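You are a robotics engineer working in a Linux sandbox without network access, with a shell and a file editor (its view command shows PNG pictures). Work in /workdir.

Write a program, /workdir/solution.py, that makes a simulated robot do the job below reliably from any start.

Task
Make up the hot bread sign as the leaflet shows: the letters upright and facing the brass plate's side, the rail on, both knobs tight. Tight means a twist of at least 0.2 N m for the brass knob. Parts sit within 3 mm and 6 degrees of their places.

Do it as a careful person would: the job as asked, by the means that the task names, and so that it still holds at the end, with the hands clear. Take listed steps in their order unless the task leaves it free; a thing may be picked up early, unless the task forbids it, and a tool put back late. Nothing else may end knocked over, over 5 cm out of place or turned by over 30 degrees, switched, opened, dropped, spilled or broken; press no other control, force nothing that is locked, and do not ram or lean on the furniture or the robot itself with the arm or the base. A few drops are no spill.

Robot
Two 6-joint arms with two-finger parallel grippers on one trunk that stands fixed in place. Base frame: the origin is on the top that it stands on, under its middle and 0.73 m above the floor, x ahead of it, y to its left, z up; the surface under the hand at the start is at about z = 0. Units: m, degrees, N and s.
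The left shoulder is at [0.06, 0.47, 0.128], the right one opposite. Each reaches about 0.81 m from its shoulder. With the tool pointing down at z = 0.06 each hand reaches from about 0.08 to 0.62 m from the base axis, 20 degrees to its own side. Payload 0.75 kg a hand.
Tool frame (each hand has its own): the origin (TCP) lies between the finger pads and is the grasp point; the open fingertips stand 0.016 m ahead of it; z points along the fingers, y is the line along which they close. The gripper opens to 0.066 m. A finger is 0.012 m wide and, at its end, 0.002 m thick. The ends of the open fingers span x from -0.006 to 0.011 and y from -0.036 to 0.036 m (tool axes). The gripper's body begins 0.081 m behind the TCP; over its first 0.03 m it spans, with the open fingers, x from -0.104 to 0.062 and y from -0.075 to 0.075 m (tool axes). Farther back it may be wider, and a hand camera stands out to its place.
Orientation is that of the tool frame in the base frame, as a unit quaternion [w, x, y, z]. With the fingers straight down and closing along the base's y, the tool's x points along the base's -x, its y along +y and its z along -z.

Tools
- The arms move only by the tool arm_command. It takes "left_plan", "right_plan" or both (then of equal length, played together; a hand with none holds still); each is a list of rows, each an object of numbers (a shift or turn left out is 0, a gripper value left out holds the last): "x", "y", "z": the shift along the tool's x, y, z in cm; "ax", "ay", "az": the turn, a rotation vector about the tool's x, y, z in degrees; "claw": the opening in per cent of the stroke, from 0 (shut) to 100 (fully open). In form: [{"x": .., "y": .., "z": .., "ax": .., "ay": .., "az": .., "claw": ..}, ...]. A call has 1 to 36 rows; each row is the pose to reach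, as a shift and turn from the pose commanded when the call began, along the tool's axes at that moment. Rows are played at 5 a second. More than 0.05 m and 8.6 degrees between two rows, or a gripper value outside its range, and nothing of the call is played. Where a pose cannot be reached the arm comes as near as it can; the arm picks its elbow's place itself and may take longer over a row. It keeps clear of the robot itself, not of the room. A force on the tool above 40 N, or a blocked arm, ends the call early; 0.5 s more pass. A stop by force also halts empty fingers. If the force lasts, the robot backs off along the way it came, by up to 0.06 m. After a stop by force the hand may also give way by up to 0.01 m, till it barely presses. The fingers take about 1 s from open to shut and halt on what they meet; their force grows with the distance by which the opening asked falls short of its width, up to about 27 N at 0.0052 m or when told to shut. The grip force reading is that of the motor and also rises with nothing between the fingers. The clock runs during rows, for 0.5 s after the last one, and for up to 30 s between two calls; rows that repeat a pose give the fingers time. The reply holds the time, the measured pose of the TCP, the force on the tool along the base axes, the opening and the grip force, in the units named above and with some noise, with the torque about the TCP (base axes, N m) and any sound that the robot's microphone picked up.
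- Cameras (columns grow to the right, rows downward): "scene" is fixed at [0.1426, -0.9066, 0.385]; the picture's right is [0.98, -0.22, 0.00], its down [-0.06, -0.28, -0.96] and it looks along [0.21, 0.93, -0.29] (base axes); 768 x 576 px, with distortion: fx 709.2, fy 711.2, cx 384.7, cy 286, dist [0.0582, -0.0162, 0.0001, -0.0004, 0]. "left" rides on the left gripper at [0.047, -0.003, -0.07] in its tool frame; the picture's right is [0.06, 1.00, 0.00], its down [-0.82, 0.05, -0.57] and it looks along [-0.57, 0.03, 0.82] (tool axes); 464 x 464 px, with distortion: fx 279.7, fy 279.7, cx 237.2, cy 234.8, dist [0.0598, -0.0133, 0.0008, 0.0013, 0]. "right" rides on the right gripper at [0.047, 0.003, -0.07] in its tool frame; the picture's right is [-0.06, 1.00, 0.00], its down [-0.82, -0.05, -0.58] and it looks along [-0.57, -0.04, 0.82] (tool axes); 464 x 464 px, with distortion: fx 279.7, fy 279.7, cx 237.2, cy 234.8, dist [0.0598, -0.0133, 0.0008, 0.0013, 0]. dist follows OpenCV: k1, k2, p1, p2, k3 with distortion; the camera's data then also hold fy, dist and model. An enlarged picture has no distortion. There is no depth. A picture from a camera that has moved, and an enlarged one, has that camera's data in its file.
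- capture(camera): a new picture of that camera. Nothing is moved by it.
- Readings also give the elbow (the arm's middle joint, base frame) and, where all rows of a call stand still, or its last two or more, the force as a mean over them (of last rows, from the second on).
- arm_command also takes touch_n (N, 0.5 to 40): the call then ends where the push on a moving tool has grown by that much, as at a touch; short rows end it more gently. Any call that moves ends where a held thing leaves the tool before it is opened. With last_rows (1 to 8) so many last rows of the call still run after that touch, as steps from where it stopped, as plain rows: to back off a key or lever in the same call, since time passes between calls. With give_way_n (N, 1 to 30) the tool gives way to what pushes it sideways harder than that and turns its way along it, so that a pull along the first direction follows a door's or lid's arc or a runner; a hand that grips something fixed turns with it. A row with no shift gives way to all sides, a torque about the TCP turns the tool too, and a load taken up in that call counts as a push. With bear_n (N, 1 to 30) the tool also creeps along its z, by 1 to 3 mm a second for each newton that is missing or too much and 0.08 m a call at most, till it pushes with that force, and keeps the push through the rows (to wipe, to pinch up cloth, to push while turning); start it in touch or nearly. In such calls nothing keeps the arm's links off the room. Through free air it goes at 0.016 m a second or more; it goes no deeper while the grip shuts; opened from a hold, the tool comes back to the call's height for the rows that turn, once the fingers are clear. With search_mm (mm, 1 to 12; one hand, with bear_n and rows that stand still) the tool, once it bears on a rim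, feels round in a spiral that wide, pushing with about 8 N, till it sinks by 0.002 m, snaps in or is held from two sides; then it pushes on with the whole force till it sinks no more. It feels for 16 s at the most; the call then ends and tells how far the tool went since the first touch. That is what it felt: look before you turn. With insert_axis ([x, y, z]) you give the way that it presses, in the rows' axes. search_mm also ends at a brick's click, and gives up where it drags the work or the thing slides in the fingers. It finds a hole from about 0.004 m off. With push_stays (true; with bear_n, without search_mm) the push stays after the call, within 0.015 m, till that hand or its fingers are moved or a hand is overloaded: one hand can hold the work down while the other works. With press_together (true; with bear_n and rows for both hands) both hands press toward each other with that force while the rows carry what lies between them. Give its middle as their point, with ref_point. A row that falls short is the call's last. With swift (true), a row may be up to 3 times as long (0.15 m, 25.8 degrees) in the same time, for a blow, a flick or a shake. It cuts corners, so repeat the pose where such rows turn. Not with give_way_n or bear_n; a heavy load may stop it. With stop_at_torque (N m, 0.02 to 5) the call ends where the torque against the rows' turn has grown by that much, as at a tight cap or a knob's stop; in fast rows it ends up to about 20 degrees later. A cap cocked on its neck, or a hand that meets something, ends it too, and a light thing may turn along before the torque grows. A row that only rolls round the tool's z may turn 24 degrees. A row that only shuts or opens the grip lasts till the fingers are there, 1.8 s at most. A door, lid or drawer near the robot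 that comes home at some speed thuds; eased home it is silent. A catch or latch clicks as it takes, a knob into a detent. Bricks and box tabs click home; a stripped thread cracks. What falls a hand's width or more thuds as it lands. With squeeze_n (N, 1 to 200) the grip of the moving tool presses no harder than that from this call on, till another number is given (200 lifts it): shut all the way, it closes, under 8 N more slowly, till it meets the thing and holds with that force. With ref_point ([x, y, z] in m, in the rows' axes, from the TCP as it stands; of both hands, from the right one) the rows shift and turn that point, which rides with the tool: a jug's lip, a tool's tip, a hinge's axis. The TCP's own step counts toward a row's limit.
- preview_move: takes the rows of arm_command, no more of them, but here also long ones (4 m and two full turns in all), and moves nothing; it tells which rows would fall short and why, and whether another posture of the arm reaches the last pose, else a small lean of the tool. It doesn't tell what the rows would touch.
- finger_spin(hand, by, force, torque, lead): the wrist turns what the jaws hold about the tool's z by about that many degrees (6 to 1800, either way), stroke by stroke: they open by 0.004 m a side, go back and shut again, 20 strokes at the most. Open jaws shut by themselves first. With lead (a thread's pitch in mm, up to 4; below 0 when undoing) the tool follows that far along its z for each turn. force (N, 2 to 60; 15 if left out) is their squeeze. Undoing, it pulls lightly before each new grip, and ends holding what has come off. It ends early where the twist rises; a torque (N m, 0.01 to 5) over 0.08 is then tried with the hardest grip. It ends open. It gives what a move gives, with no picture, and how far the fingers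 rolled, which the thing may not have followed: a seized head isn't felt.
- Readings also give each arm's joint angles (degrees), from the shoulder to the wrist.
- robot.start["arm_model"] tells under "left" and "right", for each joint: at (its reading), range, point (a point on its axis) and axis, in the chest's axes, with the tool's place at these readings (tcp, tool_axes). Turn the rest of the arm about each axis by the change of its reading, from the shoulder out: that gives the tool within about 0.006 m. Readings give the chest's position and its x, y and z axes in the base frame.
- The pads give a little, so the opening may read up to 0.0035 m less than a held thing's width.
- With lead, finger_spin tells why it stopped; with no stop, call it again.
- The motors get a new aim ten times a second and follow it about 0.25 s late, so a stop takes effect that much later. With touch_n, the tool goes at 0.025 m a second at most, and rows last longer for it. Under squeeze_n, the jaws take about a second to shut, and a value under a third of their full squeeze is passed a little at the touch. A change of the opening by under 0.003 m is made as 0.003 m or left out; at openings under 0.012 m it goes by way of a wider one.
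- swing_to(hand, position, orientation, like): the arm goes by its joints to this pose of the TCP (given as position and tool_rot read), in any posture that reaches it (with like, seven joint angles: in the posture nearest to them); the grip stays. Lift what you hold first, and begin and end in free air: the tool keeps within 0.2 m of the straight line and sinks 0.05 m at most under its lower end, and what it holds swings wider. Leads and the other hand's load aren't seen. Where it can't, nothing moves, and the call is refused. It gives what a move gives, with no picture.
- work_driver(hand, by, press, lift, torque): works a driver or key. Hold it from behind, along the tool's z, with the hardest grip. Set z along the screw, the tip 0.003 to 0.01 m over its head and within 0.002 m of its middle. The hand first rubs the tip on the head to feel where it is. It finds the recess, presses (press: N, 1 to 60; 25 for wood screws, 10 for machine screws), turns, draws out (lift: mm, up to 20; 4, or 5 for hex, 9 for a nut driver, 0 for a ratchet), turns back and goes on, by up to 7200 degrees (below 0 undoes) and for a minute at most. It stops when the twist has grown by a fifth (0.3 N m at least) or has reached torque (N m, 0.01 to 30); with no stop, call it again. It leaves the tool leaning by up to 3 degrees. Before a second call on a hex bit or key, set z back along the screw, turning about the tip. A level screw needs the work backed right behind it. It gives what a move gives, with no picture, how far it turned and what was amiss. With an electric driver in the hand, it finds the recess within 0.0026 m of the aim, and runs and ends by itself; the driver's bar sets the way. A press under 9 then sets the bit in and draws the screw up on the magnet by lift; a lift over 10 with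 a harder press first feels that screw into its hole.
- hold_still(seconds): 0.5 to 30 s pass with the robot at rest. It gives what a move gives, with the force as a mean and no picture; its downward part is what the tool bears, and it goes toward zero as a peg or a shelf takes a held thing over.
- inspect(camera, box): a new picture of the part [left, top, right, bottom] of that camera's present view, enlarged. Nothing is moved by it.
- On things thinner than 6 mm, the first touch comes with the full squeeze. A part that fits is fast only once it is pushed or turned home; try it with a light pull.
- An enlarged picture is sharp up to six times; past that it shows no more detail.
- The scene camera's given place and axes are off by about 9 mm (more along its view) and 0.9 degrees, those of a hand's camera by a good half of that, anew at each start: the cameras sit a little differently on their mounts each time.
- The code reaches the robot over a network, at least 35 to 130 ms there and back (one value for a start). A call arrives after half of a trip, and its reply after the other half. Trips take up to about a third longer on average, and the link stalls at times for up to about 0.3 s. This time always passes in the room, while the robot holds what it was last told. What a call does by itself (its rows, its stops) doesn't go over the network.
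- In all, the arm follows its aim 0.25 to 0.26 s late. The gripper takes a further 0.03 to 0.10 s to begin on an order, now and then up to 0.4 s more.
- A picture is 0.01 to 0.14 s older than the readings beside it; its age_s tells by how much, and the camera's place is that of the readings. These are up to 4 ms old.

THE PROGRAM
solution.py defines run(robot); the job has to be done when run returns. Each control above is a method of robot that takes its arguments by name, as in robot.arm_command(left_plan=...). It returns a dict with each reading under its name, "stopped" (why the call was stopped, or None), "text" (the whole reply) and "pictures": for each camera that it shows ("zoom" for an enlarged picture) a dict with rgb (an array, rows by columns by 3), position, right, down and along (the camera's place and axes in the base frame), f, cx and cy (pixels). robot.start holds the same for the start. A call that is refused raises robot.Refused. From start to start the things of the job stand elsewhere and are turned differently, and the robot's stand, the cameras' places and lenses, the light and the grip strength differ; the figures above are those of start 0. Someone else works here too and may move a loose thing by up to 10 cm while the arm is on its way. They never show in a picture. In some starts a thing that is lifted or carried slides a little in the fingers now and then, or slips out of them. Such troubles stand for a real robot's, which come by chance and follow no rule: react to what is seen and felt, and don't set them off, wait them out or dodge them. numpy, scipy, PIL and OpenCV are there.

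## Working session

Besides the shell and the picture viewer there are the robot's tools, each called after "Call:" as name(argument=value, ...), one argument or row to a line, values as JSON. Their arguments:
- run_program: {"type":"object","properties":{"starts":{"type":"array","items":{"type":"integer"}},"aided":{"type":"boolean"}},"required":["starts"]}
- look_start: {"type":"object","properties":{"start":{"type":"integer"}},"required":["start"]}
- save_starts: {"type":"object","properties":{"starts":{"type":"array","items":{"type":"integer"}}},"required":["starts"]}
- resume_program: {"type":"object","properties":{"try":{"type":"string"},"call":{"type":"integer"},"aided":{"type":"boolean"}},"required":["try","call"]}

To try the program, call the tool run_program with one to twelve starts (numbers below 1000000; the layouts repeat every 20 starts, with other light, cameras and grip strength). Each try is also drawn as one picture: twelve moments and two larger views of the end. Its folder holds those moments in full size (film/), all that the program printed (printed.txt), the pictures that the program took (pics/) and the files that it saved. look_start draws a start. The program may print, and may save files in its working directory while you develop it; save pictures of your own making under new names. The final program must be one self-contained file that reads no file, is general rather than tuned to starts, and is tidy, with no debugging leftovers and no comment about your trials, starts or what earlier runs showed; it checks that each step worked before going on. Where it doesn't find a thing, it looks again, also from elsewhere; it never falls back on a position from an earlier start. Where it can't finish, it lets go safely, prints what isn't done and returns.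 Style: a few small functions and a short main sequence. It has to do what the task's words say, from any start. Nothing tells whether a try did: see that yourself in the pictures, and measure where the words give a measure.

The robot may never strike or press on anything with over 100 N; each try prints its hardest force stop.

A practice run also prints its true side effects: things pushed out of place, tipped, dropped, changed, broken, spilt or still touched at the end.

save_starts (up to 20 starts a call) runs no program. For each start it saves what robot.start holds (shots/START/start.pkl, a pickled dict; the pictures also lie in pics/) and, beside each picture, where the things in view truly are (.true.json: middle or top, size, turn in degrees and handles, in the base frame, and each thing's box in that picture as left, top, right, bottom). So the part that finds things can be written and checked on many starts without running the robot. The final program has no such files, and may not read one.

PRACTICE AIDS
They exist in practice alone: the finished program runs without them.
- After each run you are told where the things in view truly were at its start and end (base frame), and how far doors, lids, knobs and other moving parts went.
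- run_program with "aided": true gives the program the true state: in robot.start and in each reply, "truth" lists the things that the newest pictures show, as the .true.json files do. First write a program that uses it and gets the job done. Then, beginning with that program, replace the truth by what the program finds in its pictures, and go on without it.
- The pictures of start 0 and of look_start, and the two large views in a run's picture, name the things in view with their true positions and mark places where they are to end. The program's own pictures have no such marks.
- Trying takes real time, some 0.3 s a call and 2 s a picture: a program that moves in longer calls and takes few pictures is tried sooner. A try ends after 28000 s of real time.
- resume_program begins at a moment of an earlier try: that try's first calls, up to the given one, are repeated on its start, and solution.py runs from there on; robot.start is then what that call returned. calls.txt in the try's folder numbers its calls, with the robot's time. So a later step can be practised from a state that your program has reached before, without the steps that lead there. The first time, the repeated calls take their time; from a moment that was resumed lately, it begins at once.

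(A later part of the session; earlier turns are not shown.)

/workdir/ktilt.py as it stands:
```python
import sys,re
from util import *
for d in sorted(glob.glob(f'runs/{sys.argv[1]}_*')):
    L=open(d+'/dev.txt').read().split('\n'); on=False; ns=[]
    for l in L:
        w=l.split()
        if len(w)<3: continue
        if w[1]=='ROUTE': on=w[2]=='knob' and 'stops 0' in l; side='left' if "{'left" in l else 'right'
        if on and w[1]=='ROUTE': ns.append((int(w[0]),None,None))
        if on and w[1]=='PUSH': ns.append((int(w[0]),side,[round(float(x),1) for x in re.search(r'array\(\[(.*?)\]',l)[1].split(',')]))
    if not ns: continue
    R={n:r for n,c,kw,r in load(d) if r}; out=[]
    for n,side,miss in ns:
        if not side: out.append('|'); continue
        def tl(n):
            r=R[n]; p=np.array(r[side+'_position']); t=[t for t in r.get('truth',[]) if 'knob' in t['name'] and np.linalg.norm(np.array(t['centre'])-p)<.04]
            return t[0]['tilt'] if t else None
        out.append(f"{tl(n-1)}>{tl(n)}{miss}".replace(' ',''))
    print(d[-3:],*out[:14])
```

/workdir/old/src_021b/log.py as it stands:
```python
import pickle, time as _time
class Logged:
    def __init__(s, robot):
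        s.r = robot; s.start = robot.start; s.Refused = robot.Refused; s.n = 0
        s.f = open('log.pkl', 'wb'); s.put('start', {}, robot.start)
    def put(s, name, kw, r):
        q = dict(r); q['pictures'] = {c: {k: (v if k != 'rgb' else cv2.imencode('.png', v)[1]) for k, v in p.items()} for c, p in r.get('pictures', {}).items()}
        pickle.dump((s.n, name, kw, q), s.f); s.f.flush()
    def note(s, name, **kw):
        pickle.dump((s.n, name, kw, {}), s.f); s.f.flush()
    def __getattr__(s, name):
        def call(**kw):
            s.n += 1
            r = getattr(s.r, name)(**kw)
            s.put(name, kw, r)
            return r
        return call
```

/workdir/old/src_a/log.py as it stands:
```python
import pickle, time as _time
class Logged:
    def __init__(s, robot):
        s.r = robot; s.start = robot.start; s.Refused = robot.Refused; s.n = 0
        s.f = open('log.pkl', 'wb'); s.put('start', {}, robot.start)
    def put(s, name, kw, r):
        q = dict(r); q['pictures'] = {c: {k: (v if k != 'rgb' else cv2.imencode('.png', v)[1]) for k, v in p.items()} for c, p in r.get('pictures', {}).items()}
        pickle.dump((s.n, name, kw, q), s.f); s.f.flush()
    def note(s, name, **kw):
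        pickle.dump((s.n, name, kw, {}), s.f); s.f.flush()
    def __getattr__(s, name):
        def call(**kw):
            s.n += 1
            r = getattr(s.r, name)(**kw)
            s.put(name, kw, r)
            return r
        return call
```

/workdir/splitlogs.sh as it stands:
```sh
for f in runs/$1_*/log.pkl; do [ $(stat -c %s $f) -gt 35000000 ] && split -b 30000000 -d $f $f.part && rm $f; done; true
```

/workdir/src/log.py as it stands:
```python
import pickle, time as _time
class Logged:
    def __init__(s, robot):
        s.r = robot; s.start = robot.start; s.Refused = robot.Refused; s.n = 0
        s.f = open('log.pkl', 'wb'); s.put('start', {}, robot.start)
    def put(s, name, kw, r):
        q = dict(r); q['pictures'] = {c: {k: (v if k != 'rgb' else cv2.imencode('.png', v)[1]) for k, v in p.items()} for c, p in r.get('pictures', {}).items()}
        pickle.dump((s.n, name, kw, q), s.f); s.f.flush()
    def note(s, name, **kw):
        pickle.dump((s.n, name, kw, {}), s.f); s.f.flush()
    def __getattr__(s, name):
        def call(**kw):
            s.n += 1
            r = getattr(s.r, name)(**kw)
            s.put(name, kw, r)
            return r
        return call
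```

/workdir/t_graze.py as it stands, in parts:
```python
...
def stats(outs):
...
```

Call:
run_program(
  starts=[246,152,219,266,286,187,304,310,316,331],
  aided=true,
)

```text
start 246: the program ran to its end; ended at 1293 s after 1058 calls; force stops 0; side effects: none; picture: runs/046_start246/film.png
truly, at the start (base frame, m): sign base middle [0.331, -0.004, 0.048], turned -91.0 degrees; letter e tile middle [0.213, 0.376, 0.035], turned -74.0 degrees; letter q tile middle [0.226, 0.332, 0.035], turned -74.0 degrees; letter t tile middle [0.27, 0.393, 0.055], turned -74.0 degrees; letter n tile middle [0.283, 0.349, 0.055], turned -74.0 degrees; letter u tile middle [0.22, -0.342, 0.035], turned -104.0 degrees; letter p tile middle [0.209, -0.387, 0.035], turned -104.0 degrees; letter o tile middle [0.278, -0.357, 0.055], turned -104.0 degrees; letter e tile middle [0.267, -0.402, 0.055], turned -104.0 degrees; accented letter a tile middle [0.256, -0.446, 0.055], turned -104.0 degrees; sign rail middle [0.429, -0.025, 0.026], turned -87.0 degrees; brass knob middle [0.143, -0.003, 0.013], turned -7.0 degrees; brass knob middle [0.45, -0.362, 0.013], turned -107.0 degrees; rail rest middle [0.429, -0.025, 0.009], turned -87.0 degrees; letter block middle [0.239, -0.394, 0.018], turned -104.0 degrees; letter r tile middle [0.198, -0.431, 0.035], turned -104.0 degrees
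truly, at the end (base frame, m): sign base middle [0.327, -0.004, 0.048], turned -91.0 degrees; letter e tile middle [0.325, -0.159, 0.045], turned -91.0 degrees; letter q tile middle [0.327, 0.021, 0.045], turned -91.0 degrees; letter t tile middle [0.326, -0.123, 0.045], turned -91.0 degrees; letter n tile middle [0.326, -0.087, 0.045], turned -91.0 degrees; letter u tile middle [0.327, -0.015, 0.045], turned -91.0 degrees; letter p tile middle [0.329, 0.151, 0.045], turned -90.0 degrees; letter o tile middle [0.328, 0.079, 0.045], turned -91.0 degrees; letter e tile middle [0.326, -0.051, 0.045], turned -91.0 degrees; accented letter a tile middle [0.328, 0.115, 0.045], turned -91.0 degrees; sign rail middle [0.327, -0.004, 0.078], turned -91.0 degrees; brass knob middle [0.33, 0.188, 0.098], turned -78.0 degrees; brass knob middle [0.325, -0.196, 0.098], turned -129.0 degrees; letter r tile middle [0.199, -0.432, 0.035], turned -104.0 degrees; letter block middle [0.24, -0.395, 0.018], turned -104.0 degrees; letter f tile middle [0.297, 0.305, 0.055], turned -74.0 degrees

start 152: the program ran to its end; ended at 1304 s after 1066 calls; force stops 0; side effects: none; picture: runs/046_start152/film.png
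truly, at the start (base frame, m): sign base middle [0.276, -0.008, 0.048], turned -89.0 degrees; letter e tile middle [0.204, 0.417, 0.035], turned -74.0 degrees; letter q tile middle [0.217, 0.373, 0.035], turned -74.0 degrees; letter t tile middle [0.262, 0.434, 0.055], turned -74.0 degrees; letter n tile middle [0.274, 0.39, 0.055], turned -74.0 degrees; letter u tile middle [0.21, -0.319, 0.035], turned -88.0 degrees; letter p tile middle [0.212, -0.365, 0.035], turned -88.0 degrees; letter o tile middle [0.27, -0.317, 0.055], turned -88.0 degrees; letter e tile middle [0.272, -0.362, 0.055], turned -88.0 degrees; accented letter a tile middle [0.274, -0.408, 0.055], turned -88.0 degrees; sign rail middle [0.172, -0.028, 0.008], turned 89.0 degrees; brass knob middle [0.357, 0.268, 0.013], turned -25.0 degrees; brass knob middle [0.495, -0.268, 0.013], turned -13.0 degrees; rail rest middle [0.38, 0.02, 0.009], turned -90.0 degrees; leaflet middle [0.532, 0.034, 0.133], turned -91.0 degrees; letter block middle [0.243, -0.364, 0.018], turned -88.0 degrees
truly, at the end (base frame, m): sign base middle [0.274, -0.007, 0.048], turned -89.0 degrees; letter e tile middle [0.276, -0.162, 0.045], turned -89.0 degrees; letter q tile middle [0.273, 0.018, 0.045], turned -89.0 degrees; letter t tile middle [0.275, -0.126, 0.045], turned -89.0 degrees; letter n tile middle [0.275, -0.09, 0.045], turned -89.0 degrees; letter u tile middle [0.273, -0.018, 0.045], turned -89.0 degrees; letter p tile middle [0.272, 0.148, 0.045], turned -89.0 degrees; letter o tile middle [0.272, 0.076, 0.045], turned -90.0 degrees; letter e tile middle [0.274, -0.054, 0.045], turned -89.0 degrees; accented letter a tile middle [0.272, 0.112, 0.045], turned -89.0 degrees; sign rail middle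 [0.274, -0.007, 0.078], turned 91.0 degrees; brass knob middle [0.271, 0.185, 0.099], turned -62.0 degrees; brass knob middle [0.277, -0.199, 0.098], turned 61.0 degrees; letter f tile middle [0.287, 0.345, 0.055], turned -74.0 degrees; letter block middle [0.246, 0.382, 0.018], turned -74.0 degrees; letter a tile middle [0.23, 0.329, 0.035], turned -74.0 degrees
Setback: the arm fell short: None
Setback: the arm fell short: None
Setback: the arm fell short: None
Setback: the arm fell short: None
Setback: the arm fell short: None

start 219: the program ran to its end; ended at 1208 s after 991 calls; force stops 0; side effects: none; picture: runs/046_start219/film.png
truly, at the start (base frame, m): sign base middle [0.245, 0.0, 0.048], turned -79.0 degrees; letter e tile middle [0.16, 0.351, 0.035], turned -62.0 degrees; letter q tile middle [0.182, 0.31, 0.035], turned -62.0 degrees; letter t tile middle [0.213, 0.379, 0.055], turned -62.0 degrees; letter n tile middle [0.235, 0.339, 0.055], turned -62.0 degrees; letter u tile middle [0.283, -0.285, 0.035], turned -113.0 degrees; letter p tile middle [0.265, -0.327, 0.035], turned -113.0 degrees; letter o tile middle [0.338, -0.309, 0.055], turned -113.0 degrees; letter e tile middle [0.32, -0.351, 0.055], turned -113.0 degrees; accented letter a tile middle [0.302, -0.393, 0.055], turned -113.0 degrees; sign rail middle [0.464, 0.093, 0.008], turned -91.0 degrees; brass knob middle [0.428, 0.361, 0.013], turned 173.0 degrees; brass knob middle [0.416, -0.288, 0.013], turned -138.0 degrees; rail rest middle [0.402, 0.06, 0.009], turned -94.0 degrees; letter r tile middle [0.246, -0.369, 0.035], turned -113.0 degrees; letter block middle [0.293, -0.339, 0.018], turned -113.0 degrees
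truly, at the end (base frame, m): sign base middle [0.245, 0.0, 0.048], turned -80.0 degrees; letter e tile middle [0.273, -0.153, 0.045], turned -80.0 degrees; letter q tile middle [0.241, 0.024, 0.045], turned -80.0 degrees; letter t tile middle [0.266, -0.117, 0.045], turned -80.0 degrees; letter n tile middle [0.26, -0.082, 0.045], turned -80.0 degrees; letter u tile middle [0.247, -0.011, 0.045], turned -80.0 degrees; letter p tile middle [0.218, 0.152, 0.045], turned -80.0 degrees; letter o tile middle [0.23, 0.082, 0.045], turned -80.0 degrees; letter e tile middle [0.253, -0.046, 0.045], turned -80.0 degrees; accented letter a tile middle [0.224, 0.117, 0.045], turned -79.0 degrees; sign rail middle [0.246, -0.001, 0.078], turned -80.0 degrees; brass knob middle [0.211, 0.189, 0.098], turned 113.0 degrees; brass knob middle [0.28, -0.189, 0.098], turned -140.0 degrees; letter r tile middle [0.247, -0.369, 0.035], turned -114.0 degrees; letter f tile middle [0.257, 0.298, 0.055], turned -62.0 degrees; letter block middle [0.294, -0.339, 0.018], turned -114.0 degrees

start 266: the program ran to its end; ended at 1314 s after 1034 calls; force stops 0; side effects: none; picture: runs/046_start266/film.png
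truly, at the start (base frame, m): sign base middle [0.331, -0.004, 0.048], turned -91.0 degrees; letter e tile middle [0.213, 0.376, 0.035], turned -74.0 degrees; letter q tile middle [0.226, 0.332, 0.035], turned -74.0 degrees; letter t tile middle [0.271, 0.393, 0.055], turned -74.0 degrees; letter n tile middle [0.284, 0.349, 0.055], turned -74.0 degrees; letter u tile middle [0.22, -0.342, 0.035], turned -104.0 degrees; letter p tile middle [0.209, -0.387, 0.035], turned -104.0 degrees; letter o tile middle [0.278, -0.357, 0.055], turned -104.0 degrees; letter e tile middle [0.267, -0.402, 0.055], turned -104.0 degrees; accented letter a tile middle [0.256, -0.446, 0.055], turned -104.0 degrees; sign rail middle [0.429, -0.025, 0.026], turned -87.0 degrees; brass knob middle [0.143, -0.003, 0.013], turned -7.0 degrees; brass knob middle [0.45, -0.362, 0.013], turned -107.0 degrees; letter r tile middle [0.198, -0.432, 0.035], turned -104.0 degrees; letter block middle [0.238, -0.394, 0.018], turned -104.0 degrees; letter f tile middle [0.297, 0.304, 0.055], turned -74.0 degrees
truly, at the end (base frame, m): sign base middle [0.329, -0.005, 0.048], turned -91.0 degrees; letter e tile middle [0.326, -0.16, 0.045], turned -91.0 degrees; letter q tile middle [0.329, 0.02, 0.045], turned -91.0 degrees; letter t tile middle [0.327, -0.124, 0.045], turned -91.0 degrees; letter n tile middle [0.327, -0.088, 0.045], turned -91.0 degrees; letter u tile middle [0.329, -0.015, 0.045], turned -91.0 degrees; letter p tile middle [0.331, 0.15, 0.045], turned -91.0 degrees; letter o tile middle [0.33, 0.078, 0.045], turned -91.0 degrees; letter e tile middle [0.328, -0.052, 0.045], turned -91.0 degrees; accented letter a tile middle [0.331, 0.114, 0.045], turned -91.0 degrees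; sign rail middle [0.329, -0.004, 0.077], turned -91.0 degrees; brass knob middle [0.332, 0.187, 0.098], turned -87.0 degrees; brass knob middle [0.326, -0.197, 0.098], turned -123.0 degrees; letter f tile middle [0.298, 0.304, 0.055], turned -74.0 degrees; letter block middle [0.257, 0.341, 0.018], turned -74.0 degrees; letter r tile middle [0.198, -0.432, 0.035], turned -104.0 degrees

start 286: the program ran to its end; ended at 1328 s after 1052 calls; force stops 0; side effects: none; picture: runs/046_start286/film.png
truly, at the start (base frame, m): sign base middle [0.331, -0.004, 0.048], turned -91.0 degrees; letter e tile middle [0.213, 0.376, 0.035], turned -74.0 degrees; letter q tile middle [0.226, 0.332, 0.035], turned -74.0 degrees; letter t tile middle [0.271, 0.393, 0.055], turned -74.0 degrees; letter n tile middle [0.284, 0.349, 0.055], turned -74.0 degrees; letter u tile middle [0.22, -0.342, 0.035], turned -104.0 degrees; letter p tile middle [0.209, -0.387, 0.035], turned -104.0 degrees; letter o tile middle [0.278, -0.357, 0.055], turned -104.0 degrees; letter e tile middle [0.267, -0.402, 0.055], turned -104.0 degrees; accented letter a tile middle [0.256, -0.446, 0.055], turned -104.0 degrees; sign rail middle [0.429, -0.025, 0.026], turned -87.0 degrees; brass knob middle [0.143, -0.003, 0.013], turned -7.0 degrees; brass knob middle [0.45, -0.362, 0.013], turned -107.0 degrees; letter block middle [0.238, -0.394, 0.018], turned -104.0 degrees; letter r tile middle [0.198, -0.432, 0.035], turned -104.0 degrees; letter f tile middle [0.297, 0.304, 0.055], turned -74.0 degrees
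truly, at the end (base frame, m): sign base middle [0.328, -0.004, 0.048], turned -90.0 degrees; letter e tile middle [0.326, -0.159, 0.045], turned -90.0 degrees; letter q tile middle [0.328, 0.021, 0.045], turned -90.0 degrees; letter t tile middle [0.326, -0.123, 0.045], turned -90.0 degrees; letter n tile middle [0.327, -0.087, 0.045], turned -90.0 degrees; letter u tile middle [0.327, -0.014, 0.045], turned -91.0 degrees; letter p tile middle [0.329, 0.151, 0.045], turned -90.0 degrees; letter o tile middle [0.328, 0.079, 0.045], turned -90.0 degrees; letter e tile middle [0.327, -0.051, 0.045], turned -90.0 degrees; accented letter a tile middle [0.328, 0.115, 0.045], turned -90.0 degrees; sign rail middle [0.328, -0.004, 0.078], turned -90.0 degrees; brass knob middle [0.329, 0.188, 0.099], turned -50.0 degrees; brass knob middle [0.326, -0.196, 0.098], turned -7.0 degrees; letter r tile middle [0.198, -0.431, 0.035], turned -104.0 degrees; letter block middle [0.238, -0.394, 0.018], turned -104.0 degrees; letter f tile middle [0.297, 0.304, 0.055], turned -74.0 degrees
Setback: the knob is no longer where it was

start 187: the program ran to its end; ended at 1356 s after 1042 calls; force stops 0; side effects: none; picture: runs/046_start187/film.png
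truly, at the start (base frame, m): sign base middle [0.191, 0.095, 0.048], turned -85.0 degrees; letter e tile middle [0.223, 0.487, 0.035], turned -94.0 degrees; letter q tile middle [0.22, 0.441, 0.035], turned -94.0 degrees; letter t tile middle [0.283, 0.483, 0.055], turned -94.0 degrees; letter n tile middle [0.28, 0.437, 0.055], turned -94.0 degrees; letter u tile middle [0.199, -0.216, 0.035], turned -67.0 degrees; letter p tile middle [0.217, -0.258, 0.035], turned -67.0 degrees; letter o tile middle [0.254, -0.193, 0.055], turned -67.0 degrees; letter e tile middle [0.272, -0.235, 0.055], turned -67.0 degrees; accented letter a tile middle [0.29, -0.277, 0.055], turned -67.0 degrees; sign rail middle [0.311, 0.1, 0.026], turned -85.0 degrees; brass knob middle [0.516, 0.431, 0.013], turned 16.0 degrees; brass knob middle [0.454, -0.234, 0.013], turned 153.0 degrees; rail rest middle [0.311, 0.1, 0.009], turned -85.0 degrees; letter block middle [0.245, -0.246, 0.018], turned -67.0 degrees; leaflet middle [0.571, 0.117, 0.133], turned -78.0 degrees
truly, at the end (base frame, m): sign base middle [0.189, 0.095, 0.048], turned -85.0 degrees; letter e tile middle [0.202, -0.06, 0.045], turned -86.0 degrees; letter q tile middle [0.187, 0.12, 0.045], turned -85.0 degrees; letter t tile middle [0.199, -0.024, 0.045], turned -85.0 degrees; letter n tile middle [0.196, 0.012, 0.045], turned -85.0 degrees; letter u tile middle [0.19, 0.084, 0.045], turned -85.0 degrees; letter p tile middle [0.176, 0.249, 0.045], turned -86.0 degrees; letter o tile middle [0.182, 0.177, 0.045], turned -85.0 degrees; letter e tile middle [0.193, 0.049, 0.045], turned -86.0 degrees; accented letter a tile middle [0.179, 0.214, 0.045], turned -85.0 degrees; sign rail middle [0.189, 0.095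, 0.077], turned -85.0 degrees; brass knob middle [0.173, 0.286, 0.098], turned -107.0 degrees; brass knob middle [0.206, -0.096, 0.098], turned 141.0 degrees; letter f tile middle [0.277, 0.391, 0.055], turned -94.0 degrees; letter a tile middle [0.217, 0.395, 0.035], turned -94.0 degrees; letter block middle [0.251, 0.439, 0.018], turned -94.0 degrees
Setback: the knob is no longer where it was

start 304: the program ran to its end; ended at 1997 s after 1314 calls; force stops 0; side effects: none; picture: runs/046_start304/film.png
truly, at the start (base frame, m): sign base middle [0.232, -0.029, 0.048], turned 73.0 degrees; letter e tile middle [0.285, 0.371, 0.035], turned -71.0 degrees; letter q tile middle [0.3, 0.328, 0.035], turned -71.0 degrees; letter t tile middle [0.342, 0.391, 0.055], turned -71.0 degrees; letter n tile middle [0.357, 0.348, 0.055], turned -71.0 degrees; letter u tile middle [0.248, -0.339, 0.035], turned -58.0 degrees; letter p tile middle [0.273, -0.378, 0.035], turned -58.0 degrees; letter o tile middle [0.299, -0.307, 0.055], turned -58.0 degrees; letter e tile middle [0.324, -0.346, 0.055], turned -58.0 degrees; accented letter a tile middle [0.348, -0.385, 0.055], turned -58.0 degrees; sign rail middle [0.421, 0.022, 0.026], turned -89.0 degrees; brass knob middle [0.498, -0.085, 0.013], turned -80.0 degrees; brass knob middle [0.54, -0.297, 0.013], turned -136.0 degrees; letter r tile middle [0.298, -0.417, 0.035], turned -58.0 degrees; letter block middle [0.299, -0.362, 0.018], turned -58.0 degrees; letter f tile middle [0.372, 0.304, 0.055], turned -71.0 degrees
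truly, at the end (base frame, m): sign base middle [0.229, -0.034, 0.048], turned 73.0 degrees; letter e tile middle [0.243, 0.011, 0.045], turned 73.0 degrees; letter q tile middle [0.222, -0.058, 0.045], turned 73.0 degrees; letter t tile middle [0.265, 0.079, 0.045], turned 73.0 degrees; letter n tile middle [0.254, 0.045, 0.045], turned 73.0 degrees; letter u tile middle [0.233, -0.023, 0.045], turned 73.0 degrees; letter p tile middle [0.184, -0.182, 0.045], turned 73.0 degrees; letter o tile middle [0.205, -0.113, 0.045], turned 73.0 degrees; letter e tile middle [0.275, 0.114, 0.045], turned 73.0 degrees; accented letter a tile middle [0.194, -0.148, 0.045], turned 73.0 degrees; sign rail middle [0.228, -0.034, 0.078], turned -107.0 degrees; brass knob middle [0.286, 0.149, 0.098], turned 163.0 degrees; brass knob middle [0.172, -0.217, 0.098], turned -131.0 degrees; letter r tile middle [0.298, -0.417, 0.035], turned -58.0 degrees; letter block middle [0.3, -0.362, 0.018], turned -58.0 degrees; letter f tile middle [0.372, 0.304, 0.055], turned -71.0 degrees
Setback: the arm fell short: stopped in row 5 (right hand): the held thing left the tool; the commanded pose is now the measured one
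Setback: the arm fell short: None
Setback: the arm fell short: None
Setback: the arm fell short: None
Setback: the knob is no longer where it was
Setback: the knob is no longer where it was
Setback: the knob is no longer where it was

start 310: the program ran to its end; ended at 1381 s after 1083 calls; force stops 0; side effects: none; picture: runs/046_start310/film.png
truly, at the start (base frame, m): sign base middle [0.21, 0.089, 0.048], turned 85.0 degrees; letter e tile middle [0.231, 0.483, 0.035], turned -106.0 degrees; letter q tile middle [0.219, 0.439, 0.035], turned -106.0 degrees; letter t tile middle [0.289, 0.467, 0.055], turned -106.0 degrees; letter n tile middle [0.276, 0.423, 0.055], turned -106.0 degrees; letter u tile middle [0.107, -0.211, 0.035], turned -103.0 degrees; letter p tile middle [0.097, -0.256, 0.035], turned -103.0 degrees; letter o tile middle [0.165, -0.225, 0.055], turned -103.0 degrees; letter e tile middle [0.155, -0.27, 0.055], turned -103.0 degrees; accented letter a tile middle [0.145, -0.315, 0.055], turned -103.0 degrees; sign rail middle [0.415, 0.058, 0.013], turned -95.0 degrees; brass knob middle [0.368, 0.38, 0.013], turned -139.0 degrees; brass knob middle [0.253, -0.33, 0.013], turned 149.0 degrees; rail rest middle [0.346, 0.068, 0.009], turned -89.0 degrees; leaflet middle [0.555, 0.131, 0.133], turned -88.0 degrees; letter block middle [0.126, -0.263, 0.018], turned -103.0 degrees
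truly, at the end (base frame, m): sign base middle [0.208, 0.089, 0.048], turned 86.0 degrees; letter e tile middle [0.213, 0.136, 0.045], turned 86.0 degrees; letter q tile middle [0.207, 0.065, 0.045], turned 86.0 degrees; letter t tile middle [0.218, 0.208, 0.045], turned 86.0 degrees; letter n tile middle [0.215, 0.172, 0.045], turned 86.0 degrees; letter u tile middle [0.21, 0.1, 0.045], turned 86.0 degrees; letter p tile middle [0.197, -0.065, 0.045], turned 86.0 degrees; letter e tile middle [0.221, 0.244, 0.045], turned 86.0 degrees; sign rail middle [0.208, 0.09, 0.078], turned -94.0 degrees; brass knob middle [0.223, 0.281, 0.099], turned -119.0 degrees; letter f tile middle [0.264, 0.378, 0.055], turned -106.0 degrees; letter a tile middle [0.206, 0.395, 0.035], turned -106.0 degrees; letter block middle [0.248, 0.431, 0.018], turned -106.0 degrees; letter r tile middle [0.086, -0.301, 0.035], turned -103.0 degrees; letter block middle [0.126, -0.263, 0.018], turned -103.0 degrees

start 316: the program ran to its end; ended at 1381 s after 1014 calls; force stops 0; side effects: none; picture: runs/046_start316/film.png
truly, at the start (base frame, m): sign base middle [0.215, 0.05, 0.048], turned 72.0 degrees; letter e tile middle [0.377, 0.428, 0.035], turned -77.0 degrees; letter q tile middle [0.387, 0.383, 0.035], turned -77.0 degrees; letter t tile middle [0.435, 0.442, 0.055], turned -77.0 degrees; letter n tile middle [0.446, 0.397, 0.055], turned -77.0 degrees; letter u tile middle [0.257, -0.235, 0.035], turned -104.0 degrees; letter p tile middle [0.246, -0.279, 0.035], turned -104.0 degrees; letter o tile middle [0.315, -0.249, 0.055], turned -104.0 degrees; letter e tile middle [0.304, -0.294, 0.055], turned -104.0 degrees; accented letter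 a tile middle [0.293, -0.338, 0.055], turned -104.0 degrees; sign rail middle [0.419, 0.039, 0.026], turned -93.0 degrees; brass knob middle [0.185, 0.37, 0.013], turned 18.0 degrees; brass knob middle [0.574, -0.258, 0.013], turned -48.0 degrees; letter block middle [0.275, -0.287, 0.018], turned -104.0 degrees; rail rest middle [0.419, 0.039, 0.009], turned -93.0 degrees; letter r tile middle [0.235, -0.324, 0.035], turned -104.0 degrees
truly, at the end (base frame, m): sign base middle [0.213, 0.051, 0.048], turned 73.0 degrees; letter e tile middle [0.227, 0.096, 0.045], turned 73.0 degrees; letter q tile middle [0.206, 0.026, 0.045], turned 73.0 degrees; letter t tile middle [0.249, 0.164, 0.045], turned 73.0 degrees; letter n tile middle [0.238, 0.13, 0.045], turned 73.0 degrees; letter u tile middle [0.217, 0.061, 0.045], turned 73.0 degrees; letter p tile middle [0.167, -0.097, 0.045], turned 73.0 degrees; letter o tile middle [0.188, -0.028, 0.045], turned 73.0 degrees; letter e tile middle [0.259, 0.198, 0.045], turned 73.0 degrees; accented letter a tile middle [0.178, -0.063, 0.045], turned 73.0 degrees; sign rail middle [0.212, 0.05, 0.077], turned -107.0 degrees; brass knob middle [0.27, 0.234, 0.098], turned 73.0 degrees; brass knob middle [0.156, -0.133, 0.098], turned -25.0 degrees; letter r tile middle [0.236, -0.324, 0.035], turned -104.0 degrees; letter a tile middle [0.399, 0.339, 0.035], turned -77.0 degrees; letter f tile middle [0.457, 0.352, 0.055], turned -77.0 degrees
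Setback: the arm fell short: stopped in row 1 (right hand): the held thing left the tool; the commanded pose is now the measured one
Setback: the knob is no longer where it was

start 331: the program ran to its end; ended at 1324 s after 1035 calls; force stops 0; side effects: none; picture: runs/046_start331/film.png
truly, at the start (base frame, m): sign base middle [0.227, 0.121, 0.048], turned -87.0 degrees; letter e tile middle [0.216, 0.541, 0.035], turned -79.0 degrees; letter q tile middle [0.225, 0.496, 0.035], turned -79.0 degrees; letter t tile middle [0.274, 0.552, 0.055], turned -79.0 degrees; letter n tile middle [0.283, 0.507, 0.055], turned -79.0 degrees; letter u tile middle [0.194, -0.157, 0.035], turned -100.0 degrees; letter p tile middle [0.186, -0.202, 0.035], turned -100.0 degrees; letter o tile middle [0.253, -0.167, 0.055], turned -100.0 degrees; letter e tile middle [0.245, -0.213, 0.055], turned -100.0 degrees; accented letter a tile middle [0.237, -0.258, 0.055], turned -100.0 degrees; sign rail middle [0.351, 0.103, 0.026], turned 94.0 degrees; brass knob middle [0.002, 0.143, 0.013], turned -117.0 degrees; brass knob middle [0.357, -0.248, 0.013], turned 91.0 degrees; rail rest middle [0.358, 0.122, 0.009], turned -86.0 degrees; letter block middle [0.216, -0.208, 0.018], turned -100.0 degrees; letter r tile middle [0.178, -0.248, 0.035], turned -100.0 degrees
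truly, at the end (base frame, m): sign base middle [0.226, 0.121, 0.048], turned -87.0 degrees; letter e tile middle [0.234, -0.034, 0.045], turned -87.0 degrees; letter q tile middle [0.225, 0.146, 0.045], turned -87.0 degrees; letter t tile middle [0.232, 0.002, 0.045], turned -88.0 degrees; letter n tile middle [0.23, 0.038, 0.045], turned -87.0 degrees; letter u tile middle [0.226, 0.111, 0.045], turned -87.0 degrees; letter o tile middle [0.222, 0.204, 0.045], turned -87.0 degrees; letter e tile middle [0.228, 0.075, 0.045], turned -87.0 degrees; sign rail middle [0.226, 0.121, 0.078], turned 93.0 degrees; brass knob middle [0.216, 0.313, 0.098], turned -163.0 degrees; brass knob middle [0.236, -0.07, 0.098], turned -10.0 degrees; letter f tile middle [0.293, 0.462, 0.055], turned -79.0 degrees; letter a tile middle [0.234, 0.451, 0.035], turned -79.0 degrees; letter block middle [0.255, 0.502, 0.018], turned -79.0 degrees; letter r tile middle [0.179, -0.248, 0.035], turned -100.0 degrees; letter block middle [0.216, -0.208, 0.018], turned -100.0 degrees
```

```bash
cd /workdir && export OMP_NUM_THREADS=1 OPENBLAS_NUM_THREADS=1; bash splitlogs.sh 046; cp old/final039.py solution.py; python ktilt.py 046; python - <<'EOF'
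import glob
from t_graze import stats
print(stats(sorted(glob.glob('runs/046_*'))))
EOF
tail -qn1 runs/046_*/dev.txt | tr '\n' ';'
```

```text
152 | 1>0[0.0,-0.1,0.1] 0>0[0.1,-0.3,2.0] | 1>0[-0.8,-0.2,0.0] 0>0[-0.9,-0.2,2.1]
187 | 1>0[-0.2,-0.3,0.3] 0>0[-0.2,-0.3,2.3] | | 0>0[0.1,0.1,0.3] 0>0[0.2,0.0,2.2]
219 | 1>0[0.7,0.2,-0.1] 0>0[0.7,0.2,1.9] | 0>0[-0.7,-0.4,0.6] 0>0[-0.6,-0.5,2.6]
246 | 1>1[-0.4,-0.3,0.1] 1>0[0.0,-0.4,-0.1] | 0>0[0.4,0.3,0.0] 0>0[0.6,0.4,1.9]
266 | 1>0[0.2,-0.3,-1.4] 0>0[0.2,-0.1,0.6] | 0>0[-0.1,-0.2,0.5] 0>0[-0.1,-0.2,2.4]
286 | | 2>0[-0.2,-0.3,-1.1] 0>0[-0.2,-0.2,1.0] | 1>0[-0.1,-0.3,0.3] 0>0[0.1,-0.3,1.4]
304 | | | | | 58>58[1.4,-0.0,4.5] 48>62[1.3,3.1,3.1] 70>70[0.1,-0.6,-0.6] 70>69[1.1,-0.0,-0.3] 63>63[-0.0,-0.5,-0.7] 63>63[-0.2,-0.1,-1.3] 89>90[-1.4,2.7,-0.2] 3>2[-0.1,-0.3,2.0] |
310 | 1>3[0.5,-0.1,0.2] 3>0[0.4,-0.0,0.6] | 1>0[-0.1,0.2,-0.4] 0>0[-0.1,0.2,1.4]
316 | | 1>0[-0.3,-0.5,-0.6] 0>0[-0.3,-0.5,1.4] | 0>0[0.5,0.4,0.2] 0>0[0.5,0.3,2.2]
331 | 1>0[0.5,-0.6,0.1] 0>0[0.5,-0.5,2.1] | 1>1[0.4,-0.3,0.2] 1>1[0.5,0.1,1.3]
tile 90 rms[0.4  0.33] max[1.2 0.8] rail 10 rms[0.28 0.39] max[0.4 0.8] knob 21 rms[0.45 0.52] max[1.1 1.4] share 0.866 n721 calls 10689
1066 END real 1757 cpu 79;1042 END real 1842 cpu 129;991 END real 1694 cpu 74;1058 END real 1753 cpu 91;1034 END real 1805 cpu 95;1052 END real 1858 cpu 122;1314 END real 2698 cpu 447;1083 END real 1949 cpu 85;1014 END real 1903 cpu 179;1035 END real 1823 cpu 92;
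```

```bash
cd /workdir && cmp solution.py old/final039.py && echo same; for s in 152 304 286 187 316; do echo "== $s"; grep -E "TROUBLE|ROUTE knob|MEET|SLIDE|PLUCK" runs/046_start$s/dev.txt | cut -c1-190; done; echo == 045_152; grep -E "TROUBLE" runs/045_start152/dev.txt | cut -c1-150
```

```text
same
== 152
6 TROUBLE the arm fell short: None
13 TROUBLE the arm fell short: None
20 TROUBLE the arm fell short: None
25 TROUBLE the arm fell short: None
32 TROUBLE the arm fell short: None
37 TROUBLE the arm fell short: None
640 ROUTE knob from [498.5 -265.1 -0. ] [0. -0. -0.1] stops 0 to [281.2 -198.1 91. ] [-0. -0. 90.8] {'right': '[1.5 -2.6 18. ] [180. 0. 120.]'} 0.2
852 ROUTE knob from [358. 270.5 -0. ] [0. -0. -0.7] stops 0 to [276.4 185.4 91. ] [0. -0. -29.4] {'left': '[-0. -3. 18.] [180. 0. 90.]'} 0.2
== 304
449 ROUTE knob from [540.4 -295.6 -0. ] [-0. -0. -0.4] stops 0 to [175.4 -210.9 91.1] [-0. -0. -107.2] {'right': '[-0. -3. 18.] [180. 0. 90.]'} 0.2
462 TROUBLE the arm fell short: stopped in row 5 (right hand): the held thing left the tool; the commanded pose is now the measured one
489 ROUTE knob from [362.2 -309.4 6.4] [51.5 10.2 67.1] stops 0 to [175.9 -211.1 91. ] [-0. 0. -107.1] {'right': '[0. 3. 18.] [-180. 0. -90.]'} 0.2
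491 TROUBLE the arm fell short: None
496 TROUBLE the arm fell short: None
517 ROUTE knob from [362.5 -309.2 5.8] [48.2 20.6 55.4] stops 0 to [176.1 -211.4 91. ] [-0. -0. -137.1] {'right': '[-1.5 2.6 18. ] [180. 0. -60.]'} 0.2
520 TROUBLE the arm fell short: None
525 TROUBLE the arm fell short: None
556 ROUTE knob from [362.4 -309.5 9.2] [33.2 42.7 26.3] stops 0 to [176. -212. 91.] [0. 0. -167.] {'right': '[-2.6 1.5 18. ] [180. 0. -30.]'} 0.2
559 TROUBLE the arm fell short: None
564 TROUBLE the arm fell short: None
585 ROUTE knob from [374.6 -311.4 -1.8] [8.3 -4.8 -21.6] stops 0 to [176.2 -212. 91. ] [-0. 0. 72.9] {'right': '[1.5 2.6 18. ] [-180. 0. -120.]'} 0.2
644 TROUBLE the knob is no longer where it was
685 PLUCK knob [520.7 -136.5 14.3] [89.8 -0. -96.9] {'right': '[508. -134.6 24.1] [180. 20. -120.]'}
722 MEET knob [148.8 45.3 13.7] [90.7 -10. -96.7] {'left': ('[-0. 11. 17.7] [90. 90. 0.]', array([-60., 5., -0., -28., 48., 42.])), 'right': ('[3.7 0. 25. ] [180. 0. 180.]', array([58., 2., 
761 ROUTE knob from [150.7 -0.6 -0. ] [-0. 0. -30.2] stops 0 to [176.5 -212.4 91.1] [-0. -0. 12.9] {'right': '[2.6 1.5 18. ] [-180. 0. -150.]'} 0.2
767 TROUBLE the knob is no longer where it was
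808 ROUTE knob from [139.9 66. 0.7] [-1.3 -5.2 0.7] stops 0 to [176.1 -212.9 91. ] [-0. 0. 103.] {'right': '[3. 0. 18.] [180. 0. 180.]'} 0.2
1018 ROUTE knob from [499. -83.8 -0. ] [-0. -0. -1.6] stops 1 to [150. 0. 0.] [0. 0. 0.] {'right': '[-2.6 -1.5 20.3] [-180. 25. -150.]'} 15.8
1022 TROUBLE the knob is no longer where it was
1052 ROUTE knob from [495.5 -66.5 -0.3] [-2.2 3.7 -3.3] stops 1 to [150. 0. 0.] [0. 0. -30.] {'right': '[-1.5 -2.6 20.3] [-180. 25. -120.]'} 15.3
1073 ROUTE knob from [150.8 1. 0. ] [0. -0. -29.7] stops 0 to [287.2 148.4 90.9] [0. 0. -137.4] {'left': '[3. 0. 18.] [180. 0. 180.]'} 0.2
== 286
610 ROUTE knob from [452.2 -365.7 -0. ] [-0. -0. 3.] stops 0 to [334. -197.3 91.1] [-0. -0. 28.9] {'right': '[3. 0. 18.] [180. 0. 180.]'} 0.2
619 TROUBLE the knob is no longer where it was
646 ROUTE knob from [436.1 -452. -2.7] [-5.4 1.3 165.7] stops 0 to [333.6 -197.3 91.1] [0. -0. -91.2] {'right': '[-1.5 2.6 18. ] [180. 0. -60.]'} 0.2
844 ROUTE knob from [150.7 -2.5 0. ] [0. 0. -0.1] stops 0 to [342.6 186.2 91.1] [0. -0. -31.8] {'left': '[3. 0. 18.] [180. 0. 180.]'} 0.2
== 187
565 ROUTE knob from [454.3 -236.1 -0. ] [-0. -0. -0.7] stops 0 to [207.5 -98.2 91.2] [-0. 0. 4.6] {'right': '[3. 0. 18.] [180. 0. 180.]'} 0.2
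779 ROUTE knob from [518.5 428.2 -0. ] [0. -0. 1.7] stops 0 to [177.8 284.3 91.1] [-0. -0. -25.7] {'left': '[3. 0. 18.] [180. 0. 180.]'} 0.2
787 TROUBLE the knob is no longer where it was
812 ROUTE knob from [477.9 359.2 -0.3] [0.4 0.8 36.3] stops 1 to [90. 90. 0.] [0. 0. 60.] {'left': '[0.6 2.3 20.6] [-180. -20. -105.]'} 13.0
835 ROUTE knob from [89.1 91. -0. ] [-0. 0. 60.1] stops 0 to [177.6 284. 91.1] [0. -0. -85.6] {'left': '[1.5 -2.6 18. ] [180. 0. 120.]'} 0.2
== 316
442 ROUTE knob from [571.8 -256.9 -0. ] [-0. -0. -3.7] stops 1 to [285. -45. 0.] [0. 0. 60.] {'right': '[-0.6 -2.3 20.6] [180. -20. 75.]'} 13.2
475 ROUTE knob from [285.2 -45. -0. ] [0. 0. 60.] stops 0 to [154.7 -130.8 91. ] [-0. 0. -108.2] {'right': '[0. 3. 18.] [-180. 0. -90.]'} 0.2
488 TROUBLE the arm fell short: stopped in row 1 (right hand): the held thing left the tool; the commanded pose is now the measured one
521 MEET knob [324.1 76.2 26.5] [-179.7 -2.1 -83.5] {'left': ('[0. -3.7 3. ] [0. 0. 90.]', array([-49., 11., 25., -124., 52., 48.])), 'right': ('[-3.7 0. 25. ] [180. 0. -0.]', array([47., 8.
526 TROUBLE the knob is no longer where it was
555 ROUTE knob from [336.9 134.4 0.3] [4.5 1.5 23.6] stops 1 to [105. 0. 0.] [0. 0. 0.] {'left': '[2.6 -1.5 18. ] [180. 0. 150.]'} 13.4
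582 ROUTE knob from [105.1 0.4 -0. ] [-0. -0. 0.3] stops 0 to [155.2 -130.9 91.1] [0. -0. 11.9] {'right': '[2.6 -1.5 18. ] [180. 0. 150.]'} 0.2
804 ROUTE knob from [184.5 370.7 0. ] [0. 0. -1.8] stops 0 to [274.3 232.9 91.2] [-0. -0. 71.8] {'left': '[2.6 -1.5 18. ] [180. 0. 150.]'} 0.2
== 045_152
6 TROUBLE the arm fell short: None
11 TROUBLE the arm fell short: None
```

```bash
cd /workdir && ls && cmp solution.py old/final039.py && echo same && wc -l src/*.py solution.py && cat build.sh
```

```text
build.sh
crop.py
data.py
ed.py
endstate.py
events.py
fin.py
fine.py
found.pkl
geo.py
held
hid.py
hid2.py
home.py
ins.py
ins2.py
ktilt.py
mock.py
mont.py
old
pecks.py
pics
plan.py
rel0.py
rel1.py
replay.py
runs
shots
slides.py
solution.py
splitlogs.sh
src
start0
summ.py
t152.py
t_astray.py
t_col.py
t_eval.py
t_ex.py
t_ex2.py
t_find.py
t_fing.py
t_fing2.py
t_fing3.py
t_fingers.py
t_fric.py
t_graze.py
t_graze2.py
t_grip.py
t_held.py
t_held2.py
t_held3.py
t_held4.py
t_held5.py
t_knob.py
t_leaf.py
t_lean.py
t_let.py
t_rb.py
t_side.py
t_sp.py
t_starts.py
t_tilt.py
t_tilt2.py
t_tone.py
tight.py
tr.py
tr2.py
turns.py
turns2.py
util.py
wide.py
same
    40 src/audit.py
   123 src/dev.py
     1 src/e0.py
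    37 src/e1.py
    16 src/e10.py
    18 src/e11.py
     8 src/e12.py
    17 src/e13.py
    25 src/e14.py
    47 src/e15.py
    24 src/e16.py
    26 src/e17.py
    40 src/e18.py
    35 src/e19.py
    39 src/e2.py
    55 src/e20.py
    48 src/e3.py
    20 src/e4.py
     7 src/e5.py
    46 src/e6.py
    36 src/e7.py
    17 src/e8.py
    16 src/e9.py
    76 src/kin.py
    17 src/log.py
    15 src/mv0.py
   203 src/p1_math.py
   282 src/p2_shapes.py
   210 src/p3_arm.py
   285 src/p4_world.py
   177 src/p5_plan.py
   220 src/p6_find.py
   413 src/p7_job.py
    40 src/seed.py
   109 src/vis0.py
  1778 solution.py
  4566 total
#!/bin/bash
# build.sh [experiment]  -> dev solution.py ; build.sh final -> clean
cd /workdir
if [ "$1" = final ]; then cat src/p[0-9]_*.py > solution.py
else cat src/p[0-9]_*.py src/log.py ${1:+src/$1.py} src/dev.py > solution.py; fi
python3 -c "import solution"
```

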